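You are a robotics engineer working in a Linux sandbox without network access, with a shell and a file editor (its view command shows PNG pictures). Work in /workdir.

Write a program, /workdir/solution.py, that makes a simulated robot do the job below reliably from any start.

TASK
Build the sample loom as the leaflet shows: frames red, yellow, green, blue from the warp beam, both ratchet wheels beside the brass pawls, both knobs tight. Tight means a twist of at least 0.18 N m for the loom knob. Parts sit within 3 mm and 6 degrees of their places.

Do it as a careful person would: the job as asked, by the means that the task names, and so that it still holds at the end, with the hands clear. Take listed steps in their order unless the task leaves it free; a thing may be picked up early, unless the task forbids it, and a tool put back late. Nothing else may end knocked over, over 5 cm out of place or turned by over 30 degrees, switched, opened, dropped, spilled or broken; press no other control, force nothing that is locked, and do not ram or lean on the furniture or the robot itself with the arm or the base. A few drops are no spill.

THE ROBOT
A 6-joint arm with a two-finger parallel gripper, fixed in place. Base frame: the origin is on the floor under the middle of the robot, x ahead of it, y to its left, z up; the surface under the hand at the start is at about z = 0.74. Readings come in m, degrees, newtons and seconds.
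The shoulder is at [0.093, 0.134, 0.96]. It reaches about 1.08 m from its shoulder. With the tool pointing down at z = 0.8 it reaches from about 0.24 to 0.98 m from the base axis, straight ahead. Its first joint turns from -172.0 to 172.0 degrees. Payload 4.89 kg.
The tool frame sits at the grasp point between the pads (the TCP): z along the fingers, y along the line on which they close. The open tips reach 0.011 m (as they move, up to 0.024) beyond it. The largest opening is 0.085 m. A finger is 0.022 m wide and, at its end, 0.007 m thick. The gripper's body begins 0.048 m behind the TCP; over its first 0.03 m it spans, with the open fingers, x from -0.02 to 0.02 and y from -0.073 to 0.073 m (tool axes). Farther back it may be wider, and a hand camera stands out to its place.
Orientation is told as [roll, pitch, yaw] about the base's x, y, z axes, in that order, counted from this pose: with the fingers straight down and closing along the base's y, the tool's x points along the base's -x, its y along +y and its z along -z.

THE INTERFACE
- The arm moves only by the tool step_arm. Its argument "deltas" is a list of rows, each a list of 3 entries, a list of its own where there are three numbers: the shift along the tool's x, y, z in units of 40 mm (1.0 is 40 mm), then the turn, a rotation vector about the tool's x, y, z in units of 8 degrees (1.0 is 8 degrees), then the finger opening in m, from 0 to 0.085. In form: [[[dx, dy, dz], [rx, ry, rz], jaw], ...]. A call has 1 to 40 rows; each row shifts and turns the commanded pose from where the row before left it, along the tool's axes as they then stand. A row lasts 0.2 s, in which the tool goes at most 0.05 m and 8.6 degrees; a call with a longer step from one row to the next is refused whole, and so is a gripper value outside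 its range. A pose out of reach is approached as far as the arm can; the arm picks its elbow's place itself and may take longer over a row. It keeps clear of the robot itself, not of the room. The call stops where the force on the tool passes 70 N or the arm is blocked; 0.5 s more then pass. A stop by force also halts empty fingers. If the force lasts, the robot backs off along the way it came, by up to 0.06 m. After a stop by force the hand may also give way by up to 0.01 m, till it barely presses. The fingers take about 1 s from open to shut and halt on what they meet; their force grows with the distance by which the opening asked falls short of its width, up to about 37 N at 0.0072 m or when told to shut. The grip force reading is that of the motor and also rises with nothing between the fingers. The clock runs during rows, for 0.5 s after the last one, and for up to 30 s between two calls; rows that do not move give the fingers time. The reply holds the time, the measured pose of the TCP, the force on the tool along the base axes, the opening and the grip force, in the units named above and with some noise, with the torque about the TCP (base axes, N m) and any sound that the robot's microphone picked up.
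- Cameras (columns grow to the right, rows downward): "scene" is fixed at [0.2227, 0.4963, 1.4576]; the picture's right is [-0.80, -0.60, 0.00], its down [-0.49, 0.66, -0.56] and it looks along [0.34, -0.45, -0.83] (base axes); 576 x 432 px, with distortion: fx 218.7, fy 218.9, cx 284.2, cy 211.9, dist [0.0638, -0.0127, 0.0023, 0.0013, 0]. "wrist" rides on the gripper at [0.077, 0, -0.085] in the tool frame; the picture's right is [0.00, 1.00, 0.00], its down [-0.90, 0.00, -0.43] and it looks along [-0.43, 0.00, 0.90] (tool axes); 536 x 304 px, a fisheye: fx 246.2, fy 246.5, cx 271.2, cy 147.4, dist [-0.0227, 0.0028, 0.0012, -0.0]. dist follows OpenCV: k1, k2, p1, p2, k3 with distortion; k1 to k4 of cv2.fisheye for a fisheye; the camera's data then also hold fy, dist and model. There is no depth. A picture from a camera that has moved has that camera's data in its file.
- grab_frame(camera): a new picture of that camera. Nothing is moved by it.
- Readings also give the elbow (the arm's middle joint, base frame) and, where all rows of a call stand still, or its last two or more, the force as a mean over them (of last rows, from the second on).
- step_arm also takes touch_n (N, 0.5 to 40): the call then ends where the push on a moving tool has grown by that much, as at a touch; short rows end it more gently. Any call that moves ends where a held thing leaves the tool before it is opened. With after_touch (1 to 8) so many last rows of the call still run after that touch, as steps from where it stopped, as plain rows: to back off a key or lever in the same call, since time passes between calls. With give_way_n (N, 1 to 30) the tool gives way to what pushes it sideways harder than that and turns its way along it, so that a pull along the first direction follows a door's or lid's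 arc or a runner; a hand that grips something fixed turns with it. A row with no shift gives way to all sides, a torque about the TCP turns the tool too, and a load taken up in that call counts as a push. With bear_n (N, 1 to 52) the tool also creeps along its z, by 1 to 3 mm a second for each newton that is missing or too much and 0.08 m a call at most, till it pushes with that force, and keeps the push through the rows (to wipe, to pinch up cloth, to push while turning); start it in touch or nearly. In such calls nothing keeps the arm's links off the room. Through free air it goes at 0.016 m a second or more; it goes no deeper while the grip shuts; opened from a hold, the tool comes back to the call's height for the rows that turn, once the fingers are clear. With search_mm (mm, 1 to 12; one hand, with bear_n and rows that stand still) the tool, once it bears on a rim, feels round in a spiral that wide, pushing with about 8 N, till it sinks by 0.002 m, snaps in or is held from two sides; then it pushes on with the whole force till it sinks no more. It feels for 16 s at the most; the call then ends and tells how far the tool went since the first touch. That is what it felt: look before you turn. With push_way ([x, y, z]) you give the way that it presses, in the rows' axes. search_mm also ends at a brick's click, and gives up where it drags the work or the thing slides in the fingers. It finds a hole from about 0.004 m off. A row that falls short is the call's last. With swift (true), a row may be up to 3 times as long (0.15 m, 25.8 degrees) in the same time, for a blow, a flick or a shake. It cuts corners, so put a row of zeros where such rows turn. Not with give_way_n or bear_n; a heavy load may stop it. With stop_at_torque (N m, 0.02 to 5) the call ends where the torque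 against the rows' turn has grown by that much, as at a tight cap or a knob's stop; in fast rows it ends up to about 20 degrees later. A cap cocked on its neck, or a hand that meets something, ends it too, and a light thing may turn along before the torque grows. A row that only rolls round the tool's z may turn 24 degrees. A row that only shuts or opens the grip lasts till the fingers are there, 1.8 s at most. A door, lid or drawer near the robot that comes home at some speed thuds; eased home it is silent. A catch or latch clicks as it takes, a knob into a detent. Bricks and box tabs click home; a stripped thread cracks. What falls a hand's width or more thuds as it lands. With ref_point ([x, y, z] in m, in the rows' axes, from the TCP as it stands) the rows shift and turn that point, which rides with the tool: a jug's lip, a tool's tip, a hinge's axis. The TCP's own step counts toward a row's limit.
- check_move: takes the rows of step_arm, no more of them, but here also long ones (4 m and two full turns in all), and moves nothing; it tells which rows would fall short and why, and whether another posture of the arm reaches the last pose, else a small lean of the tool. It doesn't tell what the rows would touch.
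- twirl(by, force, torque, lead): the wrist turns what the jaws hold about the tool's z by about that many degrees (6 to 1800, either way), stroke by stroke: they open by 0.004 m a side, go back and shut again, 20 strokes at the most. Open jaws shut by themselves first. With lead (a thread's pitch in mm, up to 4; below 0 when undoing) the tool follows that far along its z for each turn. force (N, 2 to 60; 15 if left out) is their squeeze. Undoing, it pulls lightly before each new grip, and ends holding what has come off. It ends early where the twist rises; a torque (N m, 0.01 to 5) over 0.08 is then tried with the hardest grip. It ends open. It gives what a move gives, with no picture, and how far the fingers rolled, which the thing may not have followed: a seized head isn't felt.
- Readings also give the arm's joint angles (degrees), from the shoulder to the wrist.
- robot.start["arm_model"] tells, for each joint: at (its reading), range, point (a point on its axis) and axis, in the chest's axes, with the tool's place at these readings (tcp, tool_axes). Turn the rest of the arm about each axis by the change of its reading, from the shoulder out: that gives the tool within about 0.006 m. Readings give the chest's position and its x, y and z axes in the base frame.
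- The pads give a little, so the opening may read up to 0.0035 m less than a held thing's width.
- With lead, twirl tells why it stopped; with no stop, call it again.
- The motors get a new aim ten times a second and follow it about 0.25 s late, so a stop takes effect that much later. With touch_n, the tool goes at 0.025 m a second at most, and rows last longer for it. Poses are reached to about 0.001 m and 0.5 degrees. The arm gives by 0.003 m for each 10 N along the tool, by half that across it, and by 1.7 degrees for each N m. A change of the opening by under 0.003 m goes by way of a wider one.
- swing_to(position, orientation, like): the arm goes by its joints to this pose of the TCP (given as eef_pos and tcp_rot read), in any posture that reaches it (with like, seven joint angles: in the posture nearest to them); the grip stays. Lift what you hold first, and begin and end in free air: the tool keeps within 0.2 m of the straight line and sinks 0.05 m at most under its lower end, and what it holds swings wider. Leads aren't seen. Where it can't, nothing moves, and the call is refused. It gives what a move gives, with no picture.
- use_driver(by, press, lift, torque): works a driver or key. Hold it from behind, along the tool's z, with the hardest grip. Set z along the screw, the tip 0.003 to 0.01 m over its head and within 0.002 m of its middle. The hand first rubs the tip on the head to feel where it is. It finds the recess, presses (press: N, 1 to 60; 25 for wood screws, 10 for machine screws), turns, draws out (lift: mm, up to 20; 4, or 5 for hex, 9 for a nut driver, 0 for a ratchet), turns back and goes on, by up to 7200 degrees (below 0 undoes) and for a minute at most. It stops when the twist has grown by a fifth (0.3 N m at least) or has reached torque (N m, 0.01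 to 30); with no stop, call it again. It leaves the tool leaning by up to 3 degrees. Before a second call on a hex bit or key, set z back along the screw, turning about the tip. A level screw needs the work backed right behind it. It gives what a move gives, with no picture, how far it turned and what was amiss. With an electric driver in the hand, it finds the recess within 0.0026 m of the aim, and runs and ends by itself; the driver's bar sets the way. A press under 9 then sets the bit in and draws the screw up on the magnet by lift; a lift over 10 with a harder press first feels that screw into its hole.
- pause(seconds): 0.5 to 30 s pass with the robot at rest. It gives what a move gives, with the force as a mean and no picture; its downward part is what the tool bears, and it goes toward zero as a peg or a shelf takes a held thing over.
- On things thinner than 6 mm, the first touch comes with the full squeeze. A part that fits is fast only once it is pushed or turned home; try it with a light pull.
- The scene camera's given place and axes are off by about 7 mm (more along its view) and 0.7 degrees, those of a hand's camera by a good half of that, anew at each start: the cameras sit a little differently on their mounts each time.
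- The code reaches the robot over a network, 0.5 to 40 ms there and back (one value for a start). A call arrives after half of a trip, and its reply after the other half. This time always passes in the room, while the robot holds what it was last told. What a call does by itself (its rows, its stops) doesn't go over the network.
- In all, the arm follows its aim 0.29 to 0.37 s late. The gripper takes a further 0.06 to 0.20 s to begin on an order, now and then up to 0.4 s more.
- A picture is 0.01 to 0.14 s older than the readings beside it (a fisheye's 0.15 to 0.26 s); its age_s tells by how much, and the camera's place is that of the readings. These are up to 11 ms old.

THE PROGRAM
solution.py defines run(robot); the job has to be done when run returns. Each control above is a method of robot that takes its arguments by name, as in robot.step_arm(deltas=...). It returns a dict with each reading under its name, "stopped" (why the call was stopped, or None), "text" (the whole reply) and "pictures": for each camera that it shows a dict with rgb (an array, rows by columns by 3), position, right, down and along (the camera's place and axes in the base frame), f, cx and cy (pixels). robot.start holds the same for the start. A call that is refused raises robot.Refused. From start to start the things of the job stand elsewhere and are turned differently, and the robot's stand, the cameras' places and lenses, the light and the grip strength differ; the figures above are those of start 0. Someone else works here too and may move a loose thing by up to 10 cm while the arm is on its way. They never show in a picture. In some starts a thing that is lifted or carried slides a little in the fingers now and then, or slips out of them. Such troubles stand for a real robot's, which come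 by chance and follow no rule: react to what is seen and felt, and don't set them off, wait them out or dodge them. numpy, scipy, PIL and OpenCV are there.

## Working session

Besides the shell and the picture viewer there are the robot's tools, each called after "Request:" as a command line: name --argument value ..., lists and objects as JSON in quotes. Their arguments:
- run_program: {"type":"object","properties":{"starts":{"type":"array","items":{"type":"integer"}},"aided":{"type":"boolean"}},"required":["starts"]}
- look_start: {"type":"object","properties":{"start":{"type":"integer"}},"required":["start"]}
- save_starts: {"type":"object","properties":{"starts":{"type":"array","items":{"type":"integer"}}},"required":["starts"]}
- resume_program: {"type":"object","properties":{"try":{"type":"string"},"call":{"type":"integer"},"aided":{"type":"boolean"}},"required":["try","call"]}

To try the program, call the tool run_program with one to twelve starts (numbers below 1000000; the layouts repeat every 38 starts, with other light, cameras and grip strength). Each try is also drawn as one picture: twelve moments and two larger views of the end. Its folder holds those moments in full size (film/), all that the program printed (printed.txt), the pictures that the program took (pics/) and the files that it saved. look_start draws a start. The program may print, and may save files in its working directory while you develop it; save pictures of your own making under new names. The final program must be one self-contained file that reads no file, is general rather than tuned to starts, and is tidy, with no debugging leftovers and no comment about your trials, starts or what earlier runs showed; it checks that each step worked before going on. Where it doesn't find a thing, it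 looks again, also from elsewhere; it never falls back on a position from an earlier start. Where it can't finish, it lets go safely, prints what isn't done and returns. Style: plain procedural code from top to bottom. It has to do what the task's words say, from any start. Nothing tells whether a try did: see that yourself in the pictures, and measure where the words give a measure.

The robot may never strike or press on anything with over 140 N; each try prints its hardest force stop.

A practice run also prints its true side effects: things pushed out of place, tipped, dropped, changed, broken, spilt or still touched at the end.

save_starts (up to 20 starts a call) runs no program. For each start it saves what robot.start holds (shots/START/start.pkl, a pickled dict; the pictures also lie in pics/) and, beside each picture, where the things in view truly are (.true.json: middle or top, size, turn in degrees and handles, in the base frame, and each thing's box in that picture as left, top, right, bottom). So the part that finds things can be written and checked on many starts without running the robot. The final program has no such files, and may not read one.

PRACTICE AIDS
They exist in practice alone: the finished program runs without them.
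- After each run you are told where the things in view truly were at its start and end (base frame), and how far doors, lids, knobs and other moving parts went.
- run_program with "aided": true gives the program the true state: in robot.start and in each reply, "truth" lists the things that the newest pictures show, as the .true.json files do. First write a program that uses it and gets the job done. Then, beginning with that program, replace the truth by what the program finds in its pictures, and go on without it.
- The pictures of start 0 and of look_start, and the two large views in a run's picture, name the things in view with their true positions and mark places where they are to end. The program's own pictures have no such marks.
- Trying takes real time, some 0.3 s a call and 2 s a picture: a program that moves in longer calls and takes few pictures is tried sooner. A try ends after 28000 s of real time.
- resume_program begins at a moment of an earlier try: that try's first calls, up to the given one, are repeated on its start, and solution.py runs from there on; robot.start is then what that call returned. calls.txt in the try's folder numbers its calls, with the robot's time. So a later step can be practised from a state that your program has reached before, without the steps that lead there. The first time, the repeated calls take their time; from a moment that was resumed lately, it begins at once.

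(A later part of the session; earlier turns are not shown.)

```bash
cd /workdir; ls runs | tail -20; wc -l src/*.py; cat build.sh
```

```text
022_start7
022_start8
023_start11
023_start39
023_start41
023_start43
023_start47
023_start48
023_start49
023_start54
023_start55
023_start57
024_start0
024_start19
024_start2
024_start43
024_start54
024_start57
024_start6
024_start9
   72 src/a_head.py
  181 src/b_models.py
  241 src/c_vision.py
  237 src/d_find.py
  235 src/e_motion.py
  124 src/f_survey.py
  293 src/g_pick.py
  139 src/h_place.py
   60 src/i_room.py
   96 src/k_run.py
 1678 total
#!/bin/bash
# build.sh [final | extra.py]
cd /workdir
cat src/*.py > solution.py
if [ "$1" != final ]; then
  echo "WRAPPED='pick_up locate put_in let_go travel survey survey_the_back get_bearings tighten set_down look_for_loom look_around look_everywhere find_loom_again rake_clear take_hold make_room in_the_way final_check'.split()" >> solution.py
  cat dev/z_debug.py >> solution.py
  [ -n "$1" ] && cat "$1" >> solution.py
fi
python3 -c "import ast;ast.parse(open('solution.py').read())" && wc -l solution.py
```

```bash
cd /workdir; cat src/a_head.py src/b_models.py src/c_vision.py
```

```text
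"""Builds the sample loom: rollers, heddle frames, reed, reed rail, cross beams, castle board, knobs.

Everything is found with the wrist camera, by fitting the edges of solid models to its pictures.
Poses are 4 x 4 matrices in metres; the models are written in millimetres.
"""
from itertools import product
from types import SimpleNamespace

import cv2
import numpy as np
from scipy import ndimage
from scipy.spatial.transform import Rotation

MM = 0.001
DEG = np.pi / 180
TABLE_Z = 0.74
UP = np.array([0.0, 0.0, 1.0])


# ---------------------------------------------------------------- poses

def shift(x=0.0, y=0.0, z=0.0):
    pose = np.eye(4)
    pose[:3, 3] = x, y, z
    return pose


def turn(axis, degrees):
    pose = np.eye(4)
    pose[:3, :3] = Rotation.from_euler(axis, degrees, degrees=True).as_matrix()
    return pose


def twist(six):
    """The pose of a shift followed by a rotation vector."""
    pose = shift(*six[:3])
    pose[:3, :3] = cv2.Rodrigues(np.array(six[3:], float))[0]
    return pose


def raised(pose, height):
    return shift(z=height) @ pose


def untwist(pose):
    return np.r_[pose[:3, 3], Rotation.from_matrix(pose[:3, :3]).as_rotvec()]


def inverse(pose):
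    return np.linalg.inv(pose)


def carry(pose, points):
    return np.asarray(points) @ pose[:3, :3].T + pose[:3, 3]


def unit(vectors):
    return vectors / (np.linalg.norm(vectors, axis=-1, keepdims=True) + 1e-12)


def heading(vector):
    return np.degrees(np.arctan2(vector[1], vector[0]))


def wrap(degrees):
    return (degrees + 180) % 360 - 180


def angle_between(a, b):
    return np.degrees(np.arccos(np.clip(unit(a) @ unit(b), -1, 1)))


# ---------------------------------------------------------------- models

# A colour is log(red / green), log(blue / green) and log(green), each counted from the table's grey:
# first its usual value, then how far it strays. "any" stands for whatever lies behind a thing.
COLOURS = {
    "any": ((0, 0, 0), (99, 99, 99)),
    "wood": ((0.27, -0.33, -0.15), (0.11, 0.15, 0.8)),
    "walnut": ((0.21, -0.07, -0.65), (0.10, 0.11, 0.45)),
    "yarn": ((-0.14, 0.37, -0.7), (0.10, 0.15, 0.5)),
    "red": ((0.70, -0.02, -0.65), (0.22, 0.13, 0.6)),
    "yellow": ((0.16, -0.65, 0.1), (0.11, 0.30, 0.6)),
    "green": ((-0.35, -0.24, -0.25), (0.15, 0.15, 0.6)),
    "blue": ((-0.27, 0.46, -0.5), (0.14, 0.17, 0.6)),
    "black": ((0.03, 0.05, -0.9), (0.07, 0.08, 0.42)),
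    "knob": ((0.08, 0.04, -0.8), (0.07, 0.08, 0.5)),
    "brass": ((0.17, -0.45, -0.4), (0.12, 0.25, 0.8)),
    "steel": ((0.03, 0.0, 0.0), (0.15, 0.2, 1.5)),
    "hole": ((0.2, -0.15, -1.2), (0.4, 0.4, 1.2)),
    "paper": ((0.0, 0.03, 0.55), (0.10, 0.12, 0.3)),
    "table": ((0.0, 0.0, -0.05), (0.05, 0.06, 0.45)),
}
COLOUR_NAMES = list(COLOURS)
COLOUR_MEAN = np.array([COLOURS[name][0] for name in COLOUR_NAMES], np.float32)
COLOUR_SPREAD = np.array([COLOURS[name][1] for name in COLOUR_NAMES], np.float32)


def box(x, y, z, colour, axis=-1):
    """A box between these limits; with an axis, the cylinder along it that fills the box."""
    limits = np.sort(np.array([x, y, z], float), axis=1) * MM
    return SimpleNamespace(low=limits[:, 0], high=limits[:, 1], colour=COLOUR_NAMES.index(colour), axis=axis)


def rod(x, diameter, colour):
    return box(x, (-diameter / 2, diameter / 2), (-diameter / 2, diameter / 2), colour, axis=0)


def peg(x, y, z, diameter, colour):
    return box((x - diameter / 2, x + diameter / 2), (y - diameter / 2, y + diameter / 2), z, colour, axis=2)


def model(solids, spacing, fewest=2):
    """The solids with points along their edges and rims, and the edges' directions there."""
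    points, tangents = [], []
    for solid in solids:
        middle, half = (solid.low + solid.high) / 2, (solid.high - solid.low) / 2
        for along in range(3) if solid.axis < 0 else [solid.axis]:
            a, b, c = np.roll(np.eye(3), -along, axis=0)
            if solid.axis < 0:
                count = max(fewest, round(2 * half[along] / (spacing * MM)))
                steps = (np.arange(count) + 0.5) / count * 2 - 1
                for corner in (b + c, b - c, c - b, -b - c):
                    points.append(middle + (steps[:, None] * a + corner) * half)
                    tangents.append(np.tile(a, (count, 1)))
            else:
                count = max(12, round(2 * np.pi * (half @ b) / (spacing * MM)))
                angles = np.arange(count)[:, None] * 2 * np.pi / count
                for end in (a, -a):
                    points.append(middle + (end + np.cos(angles) * b + np.sin(angles) * c) * half)
                    tangents.append(np.cos(angles) * c - np.sin(angles) * b)
    low, high = np.min([s.low for s in solids], axis=0), np.max([s.high for s in solids], axis=0)
    return SimpleNamespace(solids=solids, points=np.vstack(points), tangents=np.vstack(tangents),
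                           spacing=spacing * MM, low=low, high=high)


def distance_to(shape, points):
    """How far these points in the model's frame are from its solids; below 0 inside them."""
    least = np.inf
    for solid in shape.solids:
        offset, half = np.abs(points - (solid.low + solid.high) / 2), (solid.high - solid.low) / 2
        beyond = offset - half
        if solid.axis >= 0:
            radial = np.linalg.norm(np.delete(offset, solid.axis, axis=1), axis=1)
            beyond = np.c_[beyond[:, solid.axis], radial - half[solid.axis - 1]]
        least = np.minimum(least, np.linalg.norm(np.maximum(beyond, 0), axis=1) + np.minimum(beyond.max(axis=1), 0))
    return least


def loom_model():
    """x runs from the warp beam to the take-up roller, z up from the table; the pawls are on the -y side."""
    solids = [box((-151, 151), (-82, 82), (0, 17), "wood")]
    ribs = [-61] + [slot + side * 4.6 for slot in (-45, -25, -5, 15) for side in (-1, 1)] + [31]
    for side in (1, -1):
        wall, inner = (side * 66, side * 82), (side * 57.2, side * 66)
        solids += [box((-151, 151), wall, (17, 39), "wood"), box((-61, 31), wall, (57, 117), "wood"),
                   box((-61, 31), inner, (17, 31), "wood"), box((52, 74), wall, (57, 96.6), "walnut"),
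                   peg(-15, side * 74, (117, 136), 5.5, "steel"), peg(63, side * 74, (96.6, 109.5), 5, "steel")]
        solids += [box(x, wall, (39, 57), "wood") for x in ((-151, -105.8), (-94.2, 96.8), (108.4, 151))]
        solids += [box(ribs[i:i + 2], inner, (31, 116), "wood") for i in range(0, 10, 2)]
        for end in (1, -1):
            solids += [box((end * 129.2, end * 151), wall, (57, 81), "wood"),
                       peg(end * 140, side * 74, (81, 93.6), 5, "steel"),
                       box((63 + end * 4.8, 63 + end * 11), inner, (17, 96.6), "walnut")]
    return model(solids, 5)


def roller_model(*winding):
    """x runs along the axle, the ratchet wheel is at -x."""
    return model([*winding, rod((-62, 62), 28, "wood"), rod((-86, 86), 10, "steel"), rod((-90, -86), 30, "brass")], 3)


def frame_model(height, colour):
    """Two bars and two posts; the notches where they meet stand for the bevelled corners."""
    top = height / 2
    return model([box((-62.4, 62.4), (-4, 4), (side * top, side * (top - 10.3)), colour) for side in (1, -1)]
                 + [box((side * 64.7, side * 54.7), (-4, 4), (2.3 - top, top - 2.3), colour) for side in (1, -1)], 3, 12)


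def bar_model(width, height, colour):
    holes = [peg(x, 0, (-height / 2 - 0.05, height / 2 + 0.05), 7.4, "hole") for x in (-74, 74)]
    return model([box((-86, 86), (-width / 2, width / 2), (-height / 2, height / 2), colour)] + holes, 2.5)


def part(name, kind, shape, x, z, drop, y=0):
    """x, y and z give the part's place in the loom; it goes down into that place from drop higher up.

    Its rests are the ways in which it can lie, each with the quarter turns that bring it upright.
    """
    body = shape.solids[0]
    half = body.high if kind == "roller" else shape.high
    rests = [(0, np.eye(4))]
    if kind != "roller":
        rests += [(2 if kind == "knob" else 0, turn("x", 180)), (1, turn("y", 90)), (1, turn("y", -90))]
    if kind in ("frame", "bar"):
        rests += [(2, turn("x", 90)), (2, turn("x", -90))]
    return SimpleNamespace(name=name, kind=kind, shape=shape, colour=body.colour, half=half, rests=rests,
                           place=shift(x * MM, y * MM, z * MM) @ turn("z", 90), drop=drop * MM,
                           pose=None, strayed_to=None, done=False)


def spun(item, pose, direction):
    """A round part's pose, turned about its own axis till its y lies nearest to this direction."""
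    x, y, z = direction @ pose[:3, :3]
    if item.kind == "roller":
        return pose @ turn("x", heading([y, z]))
    return pose @ turn("z", heading([y, -x])) if item.kind == "knob" else pose


def stances(item, pose):
    """The ways in which the part may count as lying, the nearest first.

    Each is its quarter turns from upright, its frame turned z upward, and that frame's turn back.
    """
    pose = spun(item, pose, np.cross(UP, pose[:3, 2 if item.kind == "knob" else 0]))
    options = [(turns, pose @ rest.T, rest) for turns, rest in item.rests]
    options.sort(key=lambda option: -option[1][2, 2] - 0.2 * (option[0] == 0))
    return options[:1] + [option for option in options[1:] if option[1][2, 2] > 0.45]


def half_sizes(item, rest):
    return np.abs(rest[:3, :3]) @ item.half


def parts_list():
    """The parts in the leaflet's order."""
    beam = bar_model(22, 18, "wood")
    knob = model([peg(0, 0, (-4, 9), 27.3, "knob"), peg(0, 0, (-9, -4), 18, "knob"),
                  peg(0, 0, (-9.05, 9.05), 7.4, "hole")], 1.5)
    return [part("warp beam", "roller", roller_model(rod((-49.5, 49.5), 41.3, "yarn")), -100, 44.8, 18),
            part("take-up roller", "roller", roller_model(), 102.6, 44.8, 18),
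            part("red heddle frame", "frame", frame_model(80, "red"), -45, 71.8, 85),
            part("yellow heddle frame", "frame", frame_model(80, "yellow"), -25, 71.8, 85),
            part("green heddle frame", "frame", frame_model(80, "green"), -5, 71.8, 85),
            part("blue heddle frame", "frame", frame_model(80, "blue"), 15, 71.8, 85),
            part("reed", "frame", frame_model(64, "black"), 63, 63.8, 65),
            part("reed rail", "bar", bar_model(20, 16, "walnut"), 63, 105.4, 12),
            part("back cross beam", "bar", beam, -140, 90.8, 12),
            part("front cross beam", "bar", beam, 140, 90.8, 12),
            part("castle board", "bar", bar_model(50, 12, "wood"), -15, 123.8, 18),
            part("first knob", "knob", knob, -15, 138.8, 6, y=74),
            part("second knob", "knob", knob, -15, 138.8, 6, y=-74)]


LOOM = loom_model()
LOOM_BULK = model([box((-153, 153), (-86, 84), (0, 60), "wood")]
                  + [box(x, (side * 56, side * 84), (0, top), "wood") for side in (1, -1)
                     for x, top in (((-63, 33), 118), ((50, 76), 108), ((128, 153), 92), ((-153, -128), 92))], 20)
LEAFLET = model([box((-210, 210), (0, 310), (-3, 0), "paper")], 10)
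LEAFLET_SLOPE = 59
BENCH_LENGTH, BENCH_DEPTH = 1.32, 0.78


# ---------------------------------------------------------------- pictures

def tip_reach(gap):
    """How far the finger tips reach beyond the TCP at this opening."""
    return np.sqrt(0.0571 ** 2 - (gap / 2 - 0.0049) ** 2) - 0.0325


def camera_pose(raw):
    pose = shift(*raw["position"])
    pose[:3, :3] = Rotation.from_matrix(np.stack([raw["right"], raw["down"], raw["along"]], axis=1)).as_matrix()
    return pose


def to_pixels(lens, points):
    """Where points in the camera's frame show in the fisheye picture."""
    radius = np.hypot(points[..., 0], points[..., 1]) + 1e-12
    angle = np.arctan2(radius, points[..., 2])
    square, k = angle * angle, lens.dist
    scale = angle * (1 + square * (k[0] + square * (k[1] + square * (k[2] + square * k[3])))) / radius
    return points[..., :2] * scale[..., None] * lens.focal + lens.centre


def eye(picture):
    """The camera's true pose: the given one, corrected by the calibration of its mount."""
    return picture.given @ picture.lens.correction


def project(picture, points):
    return to_pixels(picture.lens, carry(inverse(eye(picture)), points))


def sample(image, pixels):
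    flat = np.ascontiguousarray(pixels.reshape(-1, pixels.shape[-2], 2), np.float32)
    values = cv2.remap(image, flat, None, cv2.INTER_LINEAR)
    return values.reshape(pixels.shape[:-1] + image.shape[2:])


def free_view(lens, gap, shape):
    """1 where the picture shows the room, 0 on the fingers and outside the lens's circle."""
    free = np.zeros(shape, np.uint8)
    cv2.circle(free, (shape[1] // 2, shape[0] // 2), shape[1] // 2 - 8, 1, -1)
    free[:2] = free[-24:] = 0
    tip, pad = tip_reach(gap), gap / 2
    slices = [(0.011, pad, pad + 0.0075, tip), (0.011, pad, pad + 0.008, tip - 0.03),
              (0.0145, pad, pad + 0.027, tip - 0.034), (0.02, pad, pad + 0.034, tip - 0.05),
              (0.02, 0.0, pad + 0.034, -0.048), (0.02, 0.0, 0.075, -0.07)]
    hand, to_camera = np.zeros(shape, np.uint8), inverse(lens.mount @ lens.correction)
    for side in (1, -1):
        for pair in zip(slices, slices[1:]):
            corners = [(x, side * y, z) for half, inner, outer, z in pair for x in (half, -half) for y in (inner, outer)]
            pixels = to_pixels(lens, carry(to_camera, corners))
            cv2.fillConvexPoly(hand, cv2.convexHull(pixels.round().astype(np.int32)), 1)
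    free[cv2.dilate(hand, np.ones((lens.margin, lens.margin), np.uint8)) > 0] = 0
    slot = [(-0.011, side * (pad - 0.0008), z) for side in (1, -1) for z in (tip, -0.033)]
    if pad > 0.002 and lens.margin < 10:
        cv2.fillConvexPoly(free, cv2.convexHull(to_pixels(lens, carry(to_camera, slot)).round().astype(np.int32)), 1)
    return free.astype(np.float32)


def table_grey(seen, fingers):
    """The commonest of these colours that a grey table may have; the fingers' colour tells the camera's tint."""
    few, usual = seen[::25], np.r_[fingers[:2] + [0.01, -0.07], 4.95]
    crowd = (np.abs(few[:, None] - few) < [0.03, 0.03, 0.3]).all(axis=2).mean(axis=1)
    oddness = (((few - usual) / [0.03, 0.04, 0.25]) ** 2).sum(axis=1) / 2
    grey = few[(np.log(crowd) - oddness).argmax()]
    for _ in range(2):
        grey = np.median(seen[(np.abs(seen - grey) < [0.04, 0.04, 0.6]).all(axis=1)], axis=0)
    return grey


def prepare(lens, raw, gap):
    """A picture with its colours counted from the table's grey."""
    rgb = cv2.GaussianBlur(raw["rgb"].astype(np.float32), (0, 0), 0.6)
    logs = np.log(rgb + 4)
    colours = np.dstack([logs[..., 0] - logs[..., 1], logs[..., 2] - logs[..., 1], logs[..., 1]])
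    free = free_view(lens, gap, rgb.shape[:2])
    given, seen = camera_pose(raw), colours[::3, ::3][free[::3, ::3] > 0]
    if len(lens.greys) < 9:
        fingers = [(x, side * (gap / 2 + y), z) for side in (1, -1) for x in (0, 0.005, 0.01)
                   for y in np.linspace(0.006, 0.018, 4) for z in np.linspace(-0.035, -0.018, 4)]
        fingers = sample(colours, to_pixels(lens, carry(inverse(lens.mount), fingers)))
        lens.greys.append(table_grey(seen, np.median(fingers, axis=0)))
    grey = np.median(lens.greys, axis=0)
    near = (np.abs(seen - grey) < [0.04, 0.04, 0.6]).all(axis=1)
    if near.mean() > 0.03:
        grey[2] = (grey[2] + np.median(seen[near, 2])) / 2
    return SimpleNamespace(lens=lens, rgb=rgb, colours=(colours - grey).astype(np.float32), free=free,
                           given=given, tool=given @ inverse(lens.mount))


def likeness(colours, index):
    """From 0 to 1, how much these colours look like the listed colour with this index."""
    distance = (((colours - COLOUR_MEAN[index]) / COLOUR_SPREAD[index]) ** 2).sum(axis=-1)
    return 1 / (1 + (distance / 2.5) ** 2)


# ---------------------------------------------------------------- fitting models to pictures

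def cast(solids, origin, rays):
    """For each ray: the distance to the first solid, its colour and a number for the face that is hit."""
    depth = np.full(len(rays), np.inf)
    colour, face = np.zeros(len(rays), int), np.full(len(rays), -1)
    rays = np.where(np.abs(rays) < 1e-9, 1e-9, rays).T.copy()
    for solid in solids:
        one, other = (solid.low - origin)[:, None] / rays, (solid.high - origin)[:, None] / rays
        enter, leave = np.minimum(one, other), np.maximum(one, other)
        if solid.axis >= 0:
            across = [axis for axis in range(3) if axis != solid.axis]
            offset = (origin - (solid.low + solid.high) / 2)[across]
            radius = (solid.high - solid.low)[across[0]] / 2
            a, b = (rays[across] ** 2).sum(axis=0), offset @ rays[across]
            square = b * b - a * (offset @ offset - radius ** 2)
            root = np.where(square > 0, np.sqrt(np.abs(square)), -1.0)
            enter[across], leave[across] = (-b - root) / a, (-b + root) / a
        near = enter.max(axis=0)
        hit = (near < leave.min(axis=0)) & (near > 0) & (near < depth)
        depth[hit], colour[hit], face[hit] = near[hit], solid.colour, enter[:, hit].argmax(axis=0)
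    return depth, colour, face


def unhidden(pose, origin, rays, distance, blockers):
    """For each ray in the frame of this pose, whether it gets this far before it meets one of these things."""
    free = np.ones(len(rays), bool)
    for shape, other in blockers:
        change = inverse(other) @ pose
        free &= cast(shape.solids, carry(change, origin), rays @ change[:3, :3].T)[0] > distance - 2 * MM
    return free


def outlines(shape, origin):
    """The model's edge points, with those along which its cylinders turn away from this viewpoint."""
    points, tangents = [shape.points], [shape.tangents]
    for solid in shape.solids:
        if solid.axis >= 0:
            middle, half = (solid.low + solid.high) / 2, (solid.high - solid.low) / 2
            axis, radius = np.eye(3)[solid.axis], half[(solid.axis + 1) % 3]
            outward = (origin - middle) * (1 - axis)
            cosine = radius / (np.linalg.norm(outward) + 1e-9)
            if cosine < 1:
                count = max(2, round(2 * half[solid.axis] / shape.spacing))
                line = middle + ((np.arange(count) + 0.5) / count * 2 - 1)[:, None] * axis * half
                for sine in np.sqrt(1 - cosine ** 2) * np.array([1, -1]):
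                    points.append(line + radius * (cosine * unit(outward) + sine * np.cross(axis, unit(outward))))
                    tangents.append(np.tile(axis, (count, 1)))
    return np.vstack(points), np.vstack(tangents)


def visible_edges(picture, shape, pose, blockers=(), creases=True):
    """The edge points that this picture should show, with the colours on their two sides."""
    to_camera = inverse(eye(picture)) @ pose
    origin = inverse(to_camera)[:3, 3]
    points, tangents = outlines(shape, origin)
    sight = points - origin
    distance = np.linalg.norm(sight, axis=1)
    across = np.cross(tangents, unit(sight))
    keep = np.linalg.norm(across, axis=1) > 0.05
    across = unit(across) * distance[:, None] / picture.lens.focal[0]
    for pixels in (-3, 3):
        keep &= sample(picture.free, to_pixels(picture.lens, carry(to_camera, points + pixels * across))) > 0.99
    points, tangents, sight, distance, across = (values[keep] for values in (points, tangents, sight, distance, across))
    rays = np.vstack([unit(sight + pixels * across) for pixels in (0, -0.3, 0.3, -2, 2)])
    depth, colour, face = (part.reshape(5, -1) for part in cast(shape.solids, origin, rays))
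    depth = np.minimum(depth, 9.0)
    keep = depth[0] > distance - 0.7 * MM
    keep &= (colour[1] != colour[2]) | ((face[1] != face[2]) | (np.abs(depth[1] - depth[2]) > 5 * MM)) & creases
    for near, far in ((1, 3), (2, 4)):
        keep &= (colour[near] == colour[far]) & ((face[near] == face[far]) | (not creases))
    keep &= unhidden(pose, origin, rays, np.tile(distance, 5), blockers).reshape(5, -1).all(axis=0)
    return SimpleNamespace(points=points[keep], tangents=tangents[keep], across=across[keep], sides=colour[1:3, keep])


def match_edges(picture, edges, pose, reach):
    """Looks across each edge point, up to reach pixels far, for the step in colour that suits it."""
    to_camera = inverse(eye(picture)) @ pose
    pixels, ahead, aside = (to_pixels(picture.lens, carry(to_camera, edges.points + step))
                            for step in (0, edges.tangents * 1e-4, edges.across))
    along = unit(ahead - pixels)
    normal = along[:, ::-1] * [1, -1]
    normal *= np.sign(((aside - pixels) * normal).sum(axis=1))[:, None]
    steps = np.arange(-2 * reach - 5, 2 * reach + 6) / 2
    line = pixels[:, None] + steps[None, :, None] * normal[:, None]
    rgb, colours = (sum(sample(image, line + k * along[:, None]) for k in (-1, 0, 1)) / 3
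                    for image in (picture.rgb, picture.colours))
    free = sample(picture.free, line) > 0.99
    slope = np.linalg.norm(rgb[:, 2:] - rgb[:, :-2], axis=2)
    left, here, right = slope[:, 3:-5], slope[:, 4:-4], slope[:, 5:-3]
    contrast = np.linalg.norm((colours[:, 8:-2] - colours[:, 2:-8]) * [2.5, 2.5, 1], axis=2)
    score = contrast / (contrast + 0.25) * ((here >= left) & (here > right) & free[:, 10:] & free[:, :-10])
    first, second = edges.sides[0][:, None], edges.sides[1][:, None]
    before, after = colours[:, :-10], colours[:, 10:]
    score *= (0.1 + 0.9 * likeness(before, first)) * (0.1 + 0.9 * likeness(after, second))
    score *= 1 - 0.5 * np.where(first == 0, likeness(before, second), np.where(second == 0, likeness(after, first), 0))
    best = (score / (1 + (steps[5:-5] / reach) ** 2)).argmax(axis=1)
    left, here, right, score = (values[np.arange(len(best)), best] for values in (left, here, right, score))
    offset = steps[5:-5][best] + np.clip(0.25 * (right - left) / (2 * here - left - right + 1e-6), -0.5, 0.5)
    return SimpleNamespace(points=edges.points, normal=normal, offset=offset, score=score,
                           target=((pixels * normal).sum(axis=1) + offset))


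def misfit(lens, to_camera, match):
    return (to_pixels(lens, carry(to_camera, match.points)) * match.normal).sum(axis=1) - match.target


def fit(pictures, shape, pose, sigma, reaches, blockers=(), mount_sigma=None, pivot=np.eye(4), creases=True):
    """Moves the pose till the model's edges lie on those in the pictures.

    sigma is how far the pose may be from the given one, in mm and degrees along the axes of the pivot, a frame
    in the model. With mount_sigma the camera's mount is calibrated too. Returns the pose and, from 0 to 1, how well
    the pictures bear it out.
    """
    lens, first = pictures[0].lens, pose
    sigma = np.r_[sigma, mount_sigma] if mount_sigma else np.array(sigma)
    sigma = sigma * np.resize([MM] * 3 + [DEG] * 3, len(sigma))
    nudges = [pivot @ twist(step) @ inverse(pivot) for step in np.eye(6) * 1e-5]
    quality = 0.0
    for reach in reaches:
        views = [(picture, visible_edges(picture, shape, pose, blockers, creases)) for picture in pictures]
        views = [(picture, match_edges(picture, edges, pose, reach)) for picture, edges in views if len(edges.points)]
        scores = np.concatenate([[]] + [match.score for _, match in views])
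        if len(scores) < 8:
            return pose, 0.0
        for scale in np.array([0.6, 0.35, 0.2, 0.2]) * max(reach, 2.5):
            errors, slopes = [], []
            for picture, match in views:
                to_camera = inverse(eye(picture)) @ pose
                moved = [to_camera @ nudge for nudge in nudges]
                moved += [inverse(nudge) @ to_camera for nudge in nudges if mount_sigma]
                errors.append(misfit(lens, to_camera, match))
                slopes.append(np.stack([misfit(lens, other, match) - errors[-1] for other in moved], axis=1) / 1e-5)
            errors, slopes = np.concatenate(errors), np.vstack(slopes)
            weights = scores / (1 + (errors / scale) ** 2) ** 2 / scale ** 2 * 0.5
            away = np.r_[untwist(inverse(first @ pivot) @ pose @ pivot), untwist(lens.correction)][:len(sigma)]
            step = -np.linalg.solve(slopes.T @ (slopes * weights[:, None]) + np.diag(sigma ** -2),
                                    slopes.T @ (errors * weights) + away / sigma ** 2)
            pose = pose @ pivot @ twist(step[:6]) @ inverse(pivot)
            if mount_sigma:
                lens.correction = lens.correction @ twist(step[6:])
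        quality = np.mean(np.minimum(scores / 0.4, 1) / (1 + (errors / 0.9) ** 4))
    return pose, float(quality)
```

```bash
cd /workdir; cat src/d_find.py src/e_motion.py
```

```text
# ---------------------------------------------------------------- finding things

FLAT = (20, 20, 0.02, 0.01, 0.01, 10)
LOOSE = (15, 15, 10, 12, 12, 12)
MAP_CELL = 0.004
SCATTER = np.random.default_rng(0).uniform(-0.8, 0.8, (60, 3))


def grid_points(frame, size, cell):
    """The world points of a grid in the frame's x-y plane, around its origin."""
    x, y = np.meshgrid(*[(np.arange(round(side / cell)) - round(side / cell) // 2) * cell for side in size])
    return carry(frame, np.dstack([x, y, 0 * x]))


def open_view(picture, blockers, like=None):
    """1 where neither the fingers nor these things show; with a colour, only their pieces that look like it count."""
    free = picture.free.copy()
    for shape, pose in blockers:
        for solid in shape.solids:
            if like is not None and likeness(COLOUR_MEAN[solid.colour], like) < 0.25:
                continue
            inside = ((shape.points > solid.low - 1e-6) & (shape.points < solid.high + 1e-6)).all(axis=1)
            seen = carry(inverse(eye(picture)) @ pose, shape.points[inside])
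            seen = seen[unit(seen)[:, 2] > 0.2]
            if len(seen) > 2:
                cv2.fillConvexPoly(free, cv2.convexHull(to_pixels(picture.lens, seen).round().astype(np.int32)), 0)
    return free


def top_view(pictures, images, points, blockers=()):
    """The images, one for each picture, laid on these points and averaged; close views count most."""
    total, weights = 0, 0
    for picture, image in zip(pictures, images):
        pixels = project(picture, points)
        sight = eye(picture)[:3, 3] - points
        weight = sample(open_view(picture, blockers), pixels) * (0.3 / np.linalg.norm(sight, axis=-1)) ** 5
        total, weights = total + weight * sample(image, pixels), weights + weight
    return (total / (weights + 1e-9)).astype(np.float32), weights > 1e-4


def likely_poses(pictures, colour, size, frame, span, cell, count, blockers=(), rim=0.008):
    """The poses in the frame's level plane at which a patch of this colour and size stands out best."""
    points = grid_points(frame, span, cell)
    like, _ = top_view(pictures, [likeness(picture.colours, colour) for picture in pictures], points, blockers)
    half = int((np.hypot(size[0], size[1]) / 2 + rim) / cell) + 1
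    y, x = np.mgrid[-half:half + 1, -half:half + 1] * cell
    best, best_yaw = np.full(like.shape, -1.0), np.zeros(like.shape)
    for yaw in np.arange(0, 180, 3.0) if size[0] != size[1] else [0.0]:
        u, v = x * np.cos(yaw * DEG) + y * np.sin(yaw * DEG), y * np.cos(yaw * DEG) - x * np.sin(yaw * DEG)
        outside = np.maximum(np.abs(u) - size[0] / 2, np.abs(v) - size[1] / 2)
        if size[0] == size[1]:
            outside = np.hypot(u, v) - size[0] / 2
        inner, ring = outside < 0, (outside > cell / 2) & (outside < rim + cell / 2)
        score = cv2.filter2D(like, -1, (inner / inner.sum() - ring / ring.sum()).astype(np.float32),
                             borderType=cv2.BORDER_REPLICATE)
        best_yaw[score > best] = yaw
        best = np.maximum(best, score)
    poses = []
    while len(poses) < count and best.max() > 0.08:
        row, column = np.unravel_index(best.argmax(), best.shape)
        poses.append(shift(*points[row, column]) @ turn("z", heading(frame[:3, 0]) + best_yaw[row, column]))
        x, y, _ = np.moveaxis(carry(inverse(poses[-1]), points), -1, 0)
        best[(np.abs(x) < max(size[0] / 3, 0.02)) & (np.abs(y) < max(size[1] / 2, 0.012))] = -1
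    return poses


def tumbled_poses(pictures, item, middle, blockers, in_front):
    """The poses near this point, however the part lies, at which it best fills what all pictures show in its colour.

    With in_front it may also lie in front of those blockers that differ from it in colour.
    """
    cell, random = 0.004, np.random.default_rng(0)
    points = np.stack([grid_points(shift(*middle[:2], TABLE_Z + z), (0.44, 0.44), cell) for z in np.arange(-0.006, 0.18, cell)])
    room, views = 1.0, 0
    for picture in pictures:
        pixels = project(picture, points)
        like = likeness(picture.colours, item.colour)
        shown = open_view(picture, blockers, item.colour) * (like > 0.5) * in_front
        seen = sample(np.maximum(open_view(picture, blockers), shown), pixels) > (0.5 if in_front else 0.99)
        room, views = np.minimum(room, np.where(seen, sample(like, pixels), 1)), views + seen
    room = (room * np.minimum(views / 2, 1) ** 2).astype(np.float32)
    probes = random.uniform(item.shape.low - 0.012, item.shape.high + 0.012, (4000, 3))
    distance = distance_to(item.shape, probes)
    inside = (distance < -0.002) & (distance_to(model([s for s in item.shape.solids if s.colour == item.colour], 50), probes) < 0)
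    probes = np.vstack([probes[inside][:48], probes[(distance > 0.005) & (distance < 0.011)][:48]])
    seeds = points.reshape(-1, 3)[random.choice(room.size, 4096, p=(room.ravel() + 1e-6) ** 2 / ((room + 1e-6) ** 2).sum())]
    spins = Rotation.random(len(seeds), random).as_matrix()
    places = seeds - np.einsum("nij,nj->ni", spins, probes[random.integers(48, size=len(seeds))])
    for blur, rounds in ((2.0, 8), (2.0, 12), (1.5, 16), (1.2, 24), (0.8, 40), (0.6, 60)):
        volume, best = ndimage.gaussian_filter(room, blur), np.full(len(places), -np.inf)
        volume[:2] = -1
        for size in np.r_[0, random.uniform(0.2, 1.5, rounds) * blur]:
            new_places = places + random.normal(0, 0.003 * size, places.shape)
            new_spins = spins @ Rotation.from_rotvec(random.normal(0, 5 * DEG * size, places.shape)).as_matrix()
            cells = ((probes @ new_spins.transpose(0, 2, 1) + new_places[:, None] - points[0, 0, 0]) / cell + 0.5).astype(int)
            values = volume[tuple(np.clip(cells[..., ::-1], 0, np.array(room.shape) - 1).T)]
            score = values[:48].mean(axis=0) - 0.7 * np.maximum(values[48:], 0).mean(axis=0)
            better = score > best
            places[better], spins[better], best[better] = new_places[better], new_spins[better], score[better]
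        order = np.argsort(-best)[:len(best) // 2]
        places, spins = places[order], spins[order]
    poses = []
    for place, spin in zip(places, spins):
        pose = np.block([[spin, place[:, None]], [0, 0, 0, 1]])
        if all(np.abs(distance_to(item.shape, carry(inverse(other) @ pose, probes[:48]))).mean() > 0.006 for other in poses):
            poses.append(pose)
    return poses[:5]


def best_fit(pictures, shape, poses, sigma, reaches, blockers=()):
    fits = [fit(pictures, shape, pose, sigma, reaches, blockers) for pose in poses]
    return max(fits, key=lambda result: result[1], default=(None, 0.0))


def find_loom(pictures, middle, span, blockers=()):
    """The loom's pose and how well the pictures bear it out."""
    spots = likely_poses(pictures, COLOUR_NAMES.index("wood"), (0.31, 0.175), shift(*middle[:2], TABLE_Z + 0.05),
                         (span, span), 0.006, 2, rim=0.03)
    poses = [spot @ shift(z=-0.05) @ turn("z", flip + off) for spot in spots for flip in (0, 180) for off in (-7, 7)]
    return best_fit(pictures, LOOM, poses, (40, 40, 0.02, 0.01, 0.01, 20), (20, 14, 10, 6, 3), blockers)


def find_bench(pictures, middle):
    """The bench's frame: origin in the middle of its front edge, y towards its back."""
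    images = [likeness(picture.colours, COLOUR_NAMES.index("table")) for picture in pictures]
    cell, best = 0.004, (-1, None)
    frame = shift(middle[0], middle[1], TABLE_Z) @ turn("z", heading(middle) - 90)
    like, seen = top_view(pictures, images, grid_points(frame, (1.6, 1.6), cell))
    for yaw in np.arange(-60, 60, 0.5):
        spin = cv2.getRotationMatrix2D((200, 200), yaw, 1)
        rows, known = (cv2.warpAffine(image, spin, (400, 400))[80:200] for image in (like, seen.astype(np.float32)))
        step = ((rows[3:] - rows[:-3]) * known[3:] * known[:-3]).sum(axis=1)
        if step.max() > best[0]:
            best = step.max(), frame @ turn("z", yaw) @ shift(y=(step.argmax() + 81.5 - 200) * cell)
    frame = best[1]
    points = grid_points(frame @ shift(y=0.25), (2.4, 0.46), cell)
    slopes = []
    for picture in pictures:
        pixels = project(picture, points)
        light, free = sample(picture.colours[..., 2].copy(), pixels), sample(picture.free, pixels)
        weight = (free[:, 3:] * free[:, :-3] > 0.99) / np.linalg.norm(eye(picture)[:3, 3] - points, axis=-1)[:, 3:] ** 4
        slopes.append((np.clip(light[:, 3:] - light[:, :-3], -0.3, 0.3) * weight, weight))
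    slope = np.median(sum(s for s, _ in slopes) / (sum(w for _, w in slopes) + 1e-9), axis=0)
    apart = round(BENCH_LENGTH / cell)
    start = (slope[:-apart] - slope[apart:]).argmax()
    return frame @ shift((start + 1.5 - points.shape[1] // 2) * cell + BENCH_LENGTH / 2)


def find_leaflet(pictures, bench, blockers):
    """The pose of the leaflet's sheet, or None."""
    x, y = np.meshgrid(np.linspace(-0.2, 0.2, 9), (0.008, 0.05, 0.1))
    inner = np.c_[x.ravel(), y.ravel(), 0 * x.ravel()]
    outer = np.array([(x, -0.015, 0) for x in np.linspace(-0.2, 0.2, 9)]
                     + [(x, y, 0) for x in (-0.23, 0.23) for y in (0.01, 0.05, 0.1)])
    marks = carry(turn("x", LEAFLET_SLOPE), np.vstack([inner, outer]))
    feet = grid_points(bench @ shift(y=0.5), (0.9, 0.4), 0.012).reshape(-1, 1, 3)
    images = [np.clip(picture.colours[..., 2], 0, 0.6) for picture in pictures]
    best = -1, None
    for yaw in np.arange(-30, 31, 4):
        spin = (bench @ turn("z", yaw))[:3, :3]
        light, _ = top_view(pictures, images, feet + marks @ spin.T)
        score = light[:, :len(inner)].mean(axis=1) - light[:, len(inner):].mean(axis=1)
        if score.max() > best[0]:
            best = score.max(), shift(*feet[score.argmax(), 0] - bench[:3, 3]) @ bench @ turn("z", yaw)
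    pose, quality = fit(pictures, LEAFLET, best[1] @ turn("x", LEAFLET_SLOPE), (15, 8, 15, 1, 3, 3), (12, 8, 4), blockers)
    return pose if quality > 0.15 else None


def map_bare_table(pictures, bench):
    """A map of the bench: its points, and for each how far around it the table is bare."""
    points = grid_points(bench @ shift(y=BENCH_DEPTH / 2), (BENCH_LENGTH, BENCH_DEPTH), MAP_CELL)
    like, seen = top_view(pictures, [likeness(p.colours, COLOUR_NAMES.index("table")) for p in pictures], points)
    bare = np.pad((cv2.medianBlur(like, 5) > 0.5) & seen, 1).astype(np.uint8)
    return points, cv2.distanceTransform(bare, cv2.DIST_L2, 5)[1:-1, 1:-1] * MAP_CELL


def surface_match(pictures, shape, pose, blockers):
    """From 0 to 1, how well the pictures show the model's main colour where it stands.

    It tells little where another thing of that colour lies behind.
    """
    main, total, weights = shape.solids[0].colour, 0.0, 0.0
    for picture in pictures:
        origin = carry(inverse(pose), eye(picture)[:3, 3])
        rays = unit(np.vstack([(s.low + s.high + (s.high - s.low) * SCATTER) / 2 for s in shape.solids]) - origin)
        depth, colour, _ = cast(shape.solids, origin, rays)
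        keep = np.isfinite(depth) & (colour == main) & unhidden(pose, origin, rays, depth, blockers)
        if keep.any():
            pixels = project(picture, carry(pose, origin + rays[keep] * depth[keep, None]))
            weight = (sample(picture.free, pixels) > 0.99) * (0.05 + sample(open_view(picture, blockers, main), pixels))
            total, weights = total + weight @ likeness(sample(picture.colours, pixels), main), weights + weight.sum()
    return float(total / (weights + 0.5))


def clearest(pictures, point, count, blockers):
    """The nearest pictures that show this point."""
    showing = [p for p in pictures if sample(open_view(p, blockers), project(p, [point]))[0] > 0.99]
    return sorted(showing, key=lambda picture: np.linalg.norm(eye(picture)[:3, 3] - point))[:count]


def judge(pictures, item, pose, reaches, blockers):
    """The part's pose fitted from this one, and how well its edges and colours show there.

    A slight lean is hard to see, so the part counts as level unless a lean fits clearly better.
    """
    pose, quality = fit(pictures, item.shape, pose, LOOSE, reaches, blockers)
    _, frame, rest = stances(item, pose)[0]
    long = half_sizes(item, rest)[0] > 0.045
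    along = frame[:3, 0] * [1, 1, long]
    level = shift(*frame[:3, 3]) @ turn("z", heading(along)) @ turn("y", angle_between(along, UP) - 90)
    if item.kind != "roller" and angle_between(level[:3, 2], frame[:3, 2]) < 15:
        sigma = np.r_[LOOSE[:3], np.array([0.05, 12 if long else 0.05, 12]) @ np.abs(rest[:3, :3])]
        other = fit(pictures, item.shape, level @ rest, sigma, reaches[-3:], blockers)
        pose, quality = other if other[1] > quality - 0.05 else (pose, quality)
    turns, frame, rest = stances(item, pose)[0]
    pose = frame @ rest if turns else frame
    return pose, quality * np.sqrt(surface_match(pictures, item.shape, pose, blockers))


def find_part(pictures, item, bench, blockers):
    """The poses on the bench at which the pictures may show this part, each with its quality.

    A part that has strayed may have fallen over.
    """
    results = []
    for _, rest in item.rests[:1] + item.rests[4:5] * (item.strayed_to is not None):
        half = half_sizes(item, rest)
        rise = 0 if item.kind == "roller" else half[2]
        height = (0.026 if item.kind == "roller" else 0.013 if half[2] > 0.03 else 0.006) + 2 * rise
        for spot in likely_poses(pictures, item.colour, 2 * half, bench @ shift(0, BENCH_DEPTH / 2 - 0.01, height),
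                                 (BENCH_LENGTH, BENCH_DEPTH + 0.02), 0.0025, 10, blockers):
            near = clearest(pictures, spot[:3, 3], 3, blockers)
            results += [judge(near, item, raised(spot, -rise) @ turn("z", flip) @ rest, (8, 5, 3, 2), blockers)
                        for flip in ((0, 180) if item.kind == "roller" else (0,)) if near]
    return results


# ---------------------------------------------------------------- room for the arm

DOWN = turn("y", 180)
OPEN = 0.085
STRETCH_RANGE = 0.23, 0.812
WRIST_RANGE = 168
SHOULDER_LIMIT = -108
TABLE = model([box((-2000, 2000), (-2000, 2000), (-500, 0), "table")], 2000)
WALLS = model([box((side * 665, side * 2000), (-2000, 2000), (-500, 2000), "any") for side in (1, -1)], 2000)
NO_LOAD = np.zeros((0, 3))
BUMP = model([box((-12, 12), (-5, 5), (-30, 0), "any")], 20)


class Setback(Exception):
    """A step did not work; the text says how."""


def arm_for(job, tools):
    """For each tool pose: the first and last joint angles and the three corners of the wrist."""
    wrist = tools[:, :3, 3] - 0.242 * tools[:, :3, 2]
    x, y = (wrist - job.shoulder)[:, :2].T
    first = np.arctan2(y, x) - np.arcsin(0.134 / np.maximum(np.hypot(x, y), 0.134))
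    side = np.c_[-np.sin(first), np.cos(first), 0 * first]
    back = unit(np.cross(side, tools[:, :3, 2]))
    last = np.arctan2(-(back * tools[:, :3, 1]).sum(axis=1), (back * tools[:, :3, 0]).sum(axis=1))
    corners = np.stack([wrist, wrist + 0.1 * back, wrist + 0.1 * back - 0.134 * side], axis=1)
    return first / DEG, last / DEG, corners


def overreach(job, tools):
    """For each tool pose, how far it lies beyond what the arm can do; below 0 within."""
    first, last, corners = arm_for(job, np.asarray(tools))
    stretch = np.linalg.norm(corners[:, 2] - job.shoulder, axis=1)
    return np.max([STRETCH_RANGE[0] - stretch, stretch - STRETCH_RANGE[1], (np.abs(last) - WRIST_RANGE) * MM,
                   (SHOULDER_LIMIT - first) * MM], axis=0)


def hand_balls(gap):
    """Balls (x, y, z, radius) in the tool's frame that cover the hand and its camera, with some air."""
    tip, pad = tip_reach(gap), gap / 2
    balls = [(0, 0, z, 0.046) for z in np.arange(-0.095, -0.25, -0.025)]
    balls += [(0.085, y, -0.1, 0.03) for y in (-0.008, 0.008)] + [(0.05, 0, -0.11, 0.028), (-0.04, 0, -0.11, 0.022)]
    for side in (1, -1):
        balls += [(x, side * (pad + 0.0036), tip - back, 0.0036)
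                  for x in (-0.0075, 0, 0.0075) for back in (0.0036, 0.011, 0.019, 0.027)]
        for x in (-0.005, 0.005):
            balls += [(x, side * (pad + 0.014), tip - 0.046, 0.015), (x, side * (0.04 + 0.2 * gap), -0.06, 0.019),
                      (x, side * 0.015, -0.068, 0.02)]
    return np.array(balls)


def assembly(job, but=None):
    """The shapes and poses of the loom and of the parts that are in it."""
    return [(LOOM, job.loom)] + [(item.shape, job.loom @ item.place) for item in job.parts
                                 if item.done and item is not but]


def obstacles(job, but):
    """The shapes and poses of all that the arm is known to have around it."""
    things = [(TABLE, shift(z=TABLE_Z)), (WALLS, job.bench), (LEAFLET, job.leaflet)] + assembly(job) + job.bumps
    things += [(item.shape, item.pose) for item in job.parts if not (item.done or item is but or item is job.held)]
    return [(shape, pose) for shape, pose in things if pose is not None]


def hand_and_load(tools, gap, load):
    """The centres and radii of balls that cover the hand, and these points of its load, at each tool pose."""
    balls = np.vstack([hand_balls(gap), np.c_[load, np.zeros(len(load))]])
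    return np.einsum("nij,bj->nbi", tools[:, :3, :3], balls[:, :3]) + tools[:, None, :3, 3], balls[:, 3]


def clearance(job, tools, gap, but=None, load=NO_LOAD, leeway=0.0):
    """For each tool pose, the least distance from the arm, and its load, to anything; -1 out of reach."""
    tools = np.asarray(tools)
    centres, radii = hand_and_load(tools, gap, load)
    centres, radii = np.concatenate([centres, arm_for(job, tools)[2]], axis=1), np.r_[radii, [0.075] * 3]
    least = np.full(centres.shape[:2], 0.05)
    for shape, pose in obstacles(job, but):
        points = carry(inverse(pose), centres)
        near = (np.maximum(shape.low - points, points - shape.high).max(axis=2) - radii) < least
        if near.any():
            distance = distance_to(shape, points[near]) - np.broadcast_to(radii, near.shape)[near]
            least[near] = np.minimum(least[near], distance)
    return np.where(overreach(job, tools) <= leeway, least.min(axis=1), -1)


# ---------------------------------------------------------------- moving

def take_reading(job, reading):
    job.reading, job.gap = reading, reading["finger_gap"]
    job.tool = shift(*reading["eef_pos"]) @ turn("xyz", reading["tcp_rot"]) @ DOWN


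def lean_and_yaw(tool):
    """The tool's orientation as a turn about the vertical followed by a lean."""
    lean = unit(np.cross(tool[:3, 2], UP)) * angle_between(-UP, tool[:3, 2]) * DEG
    return lean, heading(-(twist(np.r_[0, 0, 0, -lean]) @ tool)[:3, 0])


def line(job, start, goal, step):
    """The poses after start on a straight way to goal; the hand turns the way that the wrist allows."""
    (lean, yaw), (last_lean, last_yaw) = lean_and_yaw(start), lean_and_yaw(goal)
    first, last, _ = arm_for(job, np.array([start, goal]))
    spin = wrap(last_yaw - yaw)
    spin += 360 * round((first[1] - first[0] - last[1] + last[0] - spin) / 360)
    way = goal[:3, 3] - start[:3, 3]
    count = int(max(np.linalg.norm(way) / step, (abs(spin) + np.linalg.norm(last_lean - lean) / DEG) / 8)) + 1
    return [twist(np.r_[start[:3, 3] + share * way, lean + share * (last_lean - lean)]) @ turn("z", yaw + share * spin)
            @ DOWN for share in np.arange(1, count + 1) / count]


def follow(job, poses, **options):
    """Moves through the poses and tells whether it got through with no stop.

    The joints stick a little, so the aim is drawn part of the way to where the tool truly is.
    """
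    steps = [untwist(inverse(a) @ b) for a, b in zip([job.aim] + poses, poses + poses[-1:])]
    rows = [[(step[:3] / 0.04).tolist(), (step[3:] / (8 * DEG)).tolist(), job.jaw] for step in steps]
    for first in range(0, len(rows), 40):
        take_reading(job, job.robot.step_arm(deltas=rows[first:first + 40], **options))
        job.aim = job.tool
        if job.held and job.gap < job.width - 0.006:
            job.held.pose, job.held.strayed_to = None, carry(job.tool, job.grip[:3, 3])
            job.held = None
            raise Setback("it slipped out of the fingers")
        if job.reading["stopped"]:
            return False
    lag = untwist(inverse(poses[-1]) @ job.tool)
    if np.linalg.norm(lag[:3]) > 0.01 or np.linalg.norm(lag[3:]) > 3 * DEG:
        job.aim = poses[-1] if np.linalg.norm(job.reading["contact_force"]) > 8 else job.tool
        raise Setback("the arm does not get there")
    job.aim = poses[-1] @ twist(lag * 0.25)
    return True


def move(job, goal, step=0.02, **options):
    return follow(job, line(job, job.aim, goal, step), **options)


def feel_towards(job, goal, step, force):
    """Goes to the goal unless it meets this force twice at one spot."""
    before = None
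    while not move(job, goal, step, touch_n=force):
        if before is not None and np.linalg.norm(job.tool[:3, 3] - before) < 1.2 * MM:
            return False
        before = job.tool[:3, 3]
    return True


def set_jaw(job, opening):
    job.jaw = float(np.clip(opening, 0, OPEN))
    take_reading(job, job.robot.step_arm(deltas=[[[0, 0, 0], [0, 0, 0], job.jaw]]))


def load_points(job):
    """Points of the held part, in the tool's frame."""
    return carry(job.grip, job.held.shape.points[::7]) if job.held else NO_LOAD


def low_routes(job, goal):
    """Ways up to the goal that keep a part that could roll away low and well inside the bench's edge at first."""
    if not job.held or job.held.kind not in ("roller", "knob") or goal[2, 3] < job.tool[2, 3] + 0.05:
        return []
    low = raised(job.tool, max(TABLE_Z + 0.07 - carry(job.tool, load_points(job))[:, 2].min(), 0))
    way, routes = line(job, low, goal, 0.012), []
    for share in (0.75, 0.55, 0.35, 0.15, 0):
        via = way[int(share * len(way))]
        inward = max(0.2 - carry(inverse(job.bench), via[:3, 3])[1], 0)
        via = shift(*job.bench[:3, 1] * inward + UP * (low - via)[2, 3]) @ via
        routes += [[low, via, raised(via, (top - via)[2, 3]), top, goal] for top in (goal, raised(goal, 0.02))]
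    return routes


def clear_route(job, goal):
    """The corners of the lowest way to the goal that is clear: up and towards the robot, across, and down."""
    routes = low_routes(job, goal) + [[goal]]
    for height, pull in product((0.92, 0.96, 1.0, 1.05, 1.1), (0, 0.025, 0.06, 0.15)):
        routes.append([shift(*pull * unit(job.shoulder - end[:3, 3]) * [1, 1, 0] + UP * max(height - end[2, 3], 0)) @ end
                       for end in (job.tool, goal)] + [goal])
    gap, load = job.width if job.held else job.jaw, load_points(job)
    leeway = max(overreach(job, [job.tool, goal]).max() + MM, 0)
    ends = clearance(job, [job.tool, goal], gap, load=load, leeway=leeway)
    best = -np.inf, None
    for route in routes:
        poses = [pose for a, b in zip([job.tool] + route, route) for pose in line(job, a, b, 0.012)]
        places = np.array([pose[:3, 3] for pose in poses])
        wanted = np.minimum(0.03, np.minimum(*[room - 0.002 + 0.3 * np.linalg.norm(places - end[:3, 3], axis=1)
                                               for room, end in zip(ends, (job.tool, goal))]))
        room = clearance(job, poses, gap, load=load, leeway=leeway)
        spare = (room - wanted).min()
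        if spare >= 0:
            return route
        if spare > best[0] and room.min() > min(ends.min(), 0.005) - 0.003:
            best = spare, route
    if best[1] is None:
        raise Setback("there is no clear way")
    return best[1]


def travel(job, goal):
    poses, start = [], job.aim
    for corner in clear_route(job, goal):
        poses += line(job, start, corner, 0.03 if job.held else 0.04) + [corner]
        start = corner
    if not follow(job, poses):
        raise Setback("the arm was stopped on its way: " + job.reading["stopped"])


def settle(job, goal, point, tolerance):
    """Goes to the goal, then shifts the hand till this point of the tool's frame is right across the fingers."""
    move(job, goal, 0.008)
    for _ in range(3):
        miss = carry(goal, point) - carry(job.tool, point)
        miss -= goal[:3, 2] * (miss @ goal[:3, 2])
        if np.linalg.norm(miss) < tolerance:
            break
        move(job, shift(*miss * 0.8) @ job.aim)


def photo(job):
    raw = job.robot.grab_frame(camera="wrist")["pictures"]["wrist"]
    return prepare(job.lens, raw, job.gap)


def picture_from(job, tools, least_room):
    """A list with a picture from the first of these poses that has room, or an empty one."""
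    room = np.minimum(clearance(job, tools, OPEN), least_room + 0.015)
    if room.max() < least_room:
        return []
    try:
        travel(job, tools[room.argmax()])
    except Setback as setback:
        print(f"Looking from where the arm got to: {setback}")
    return [photo(job)]
```

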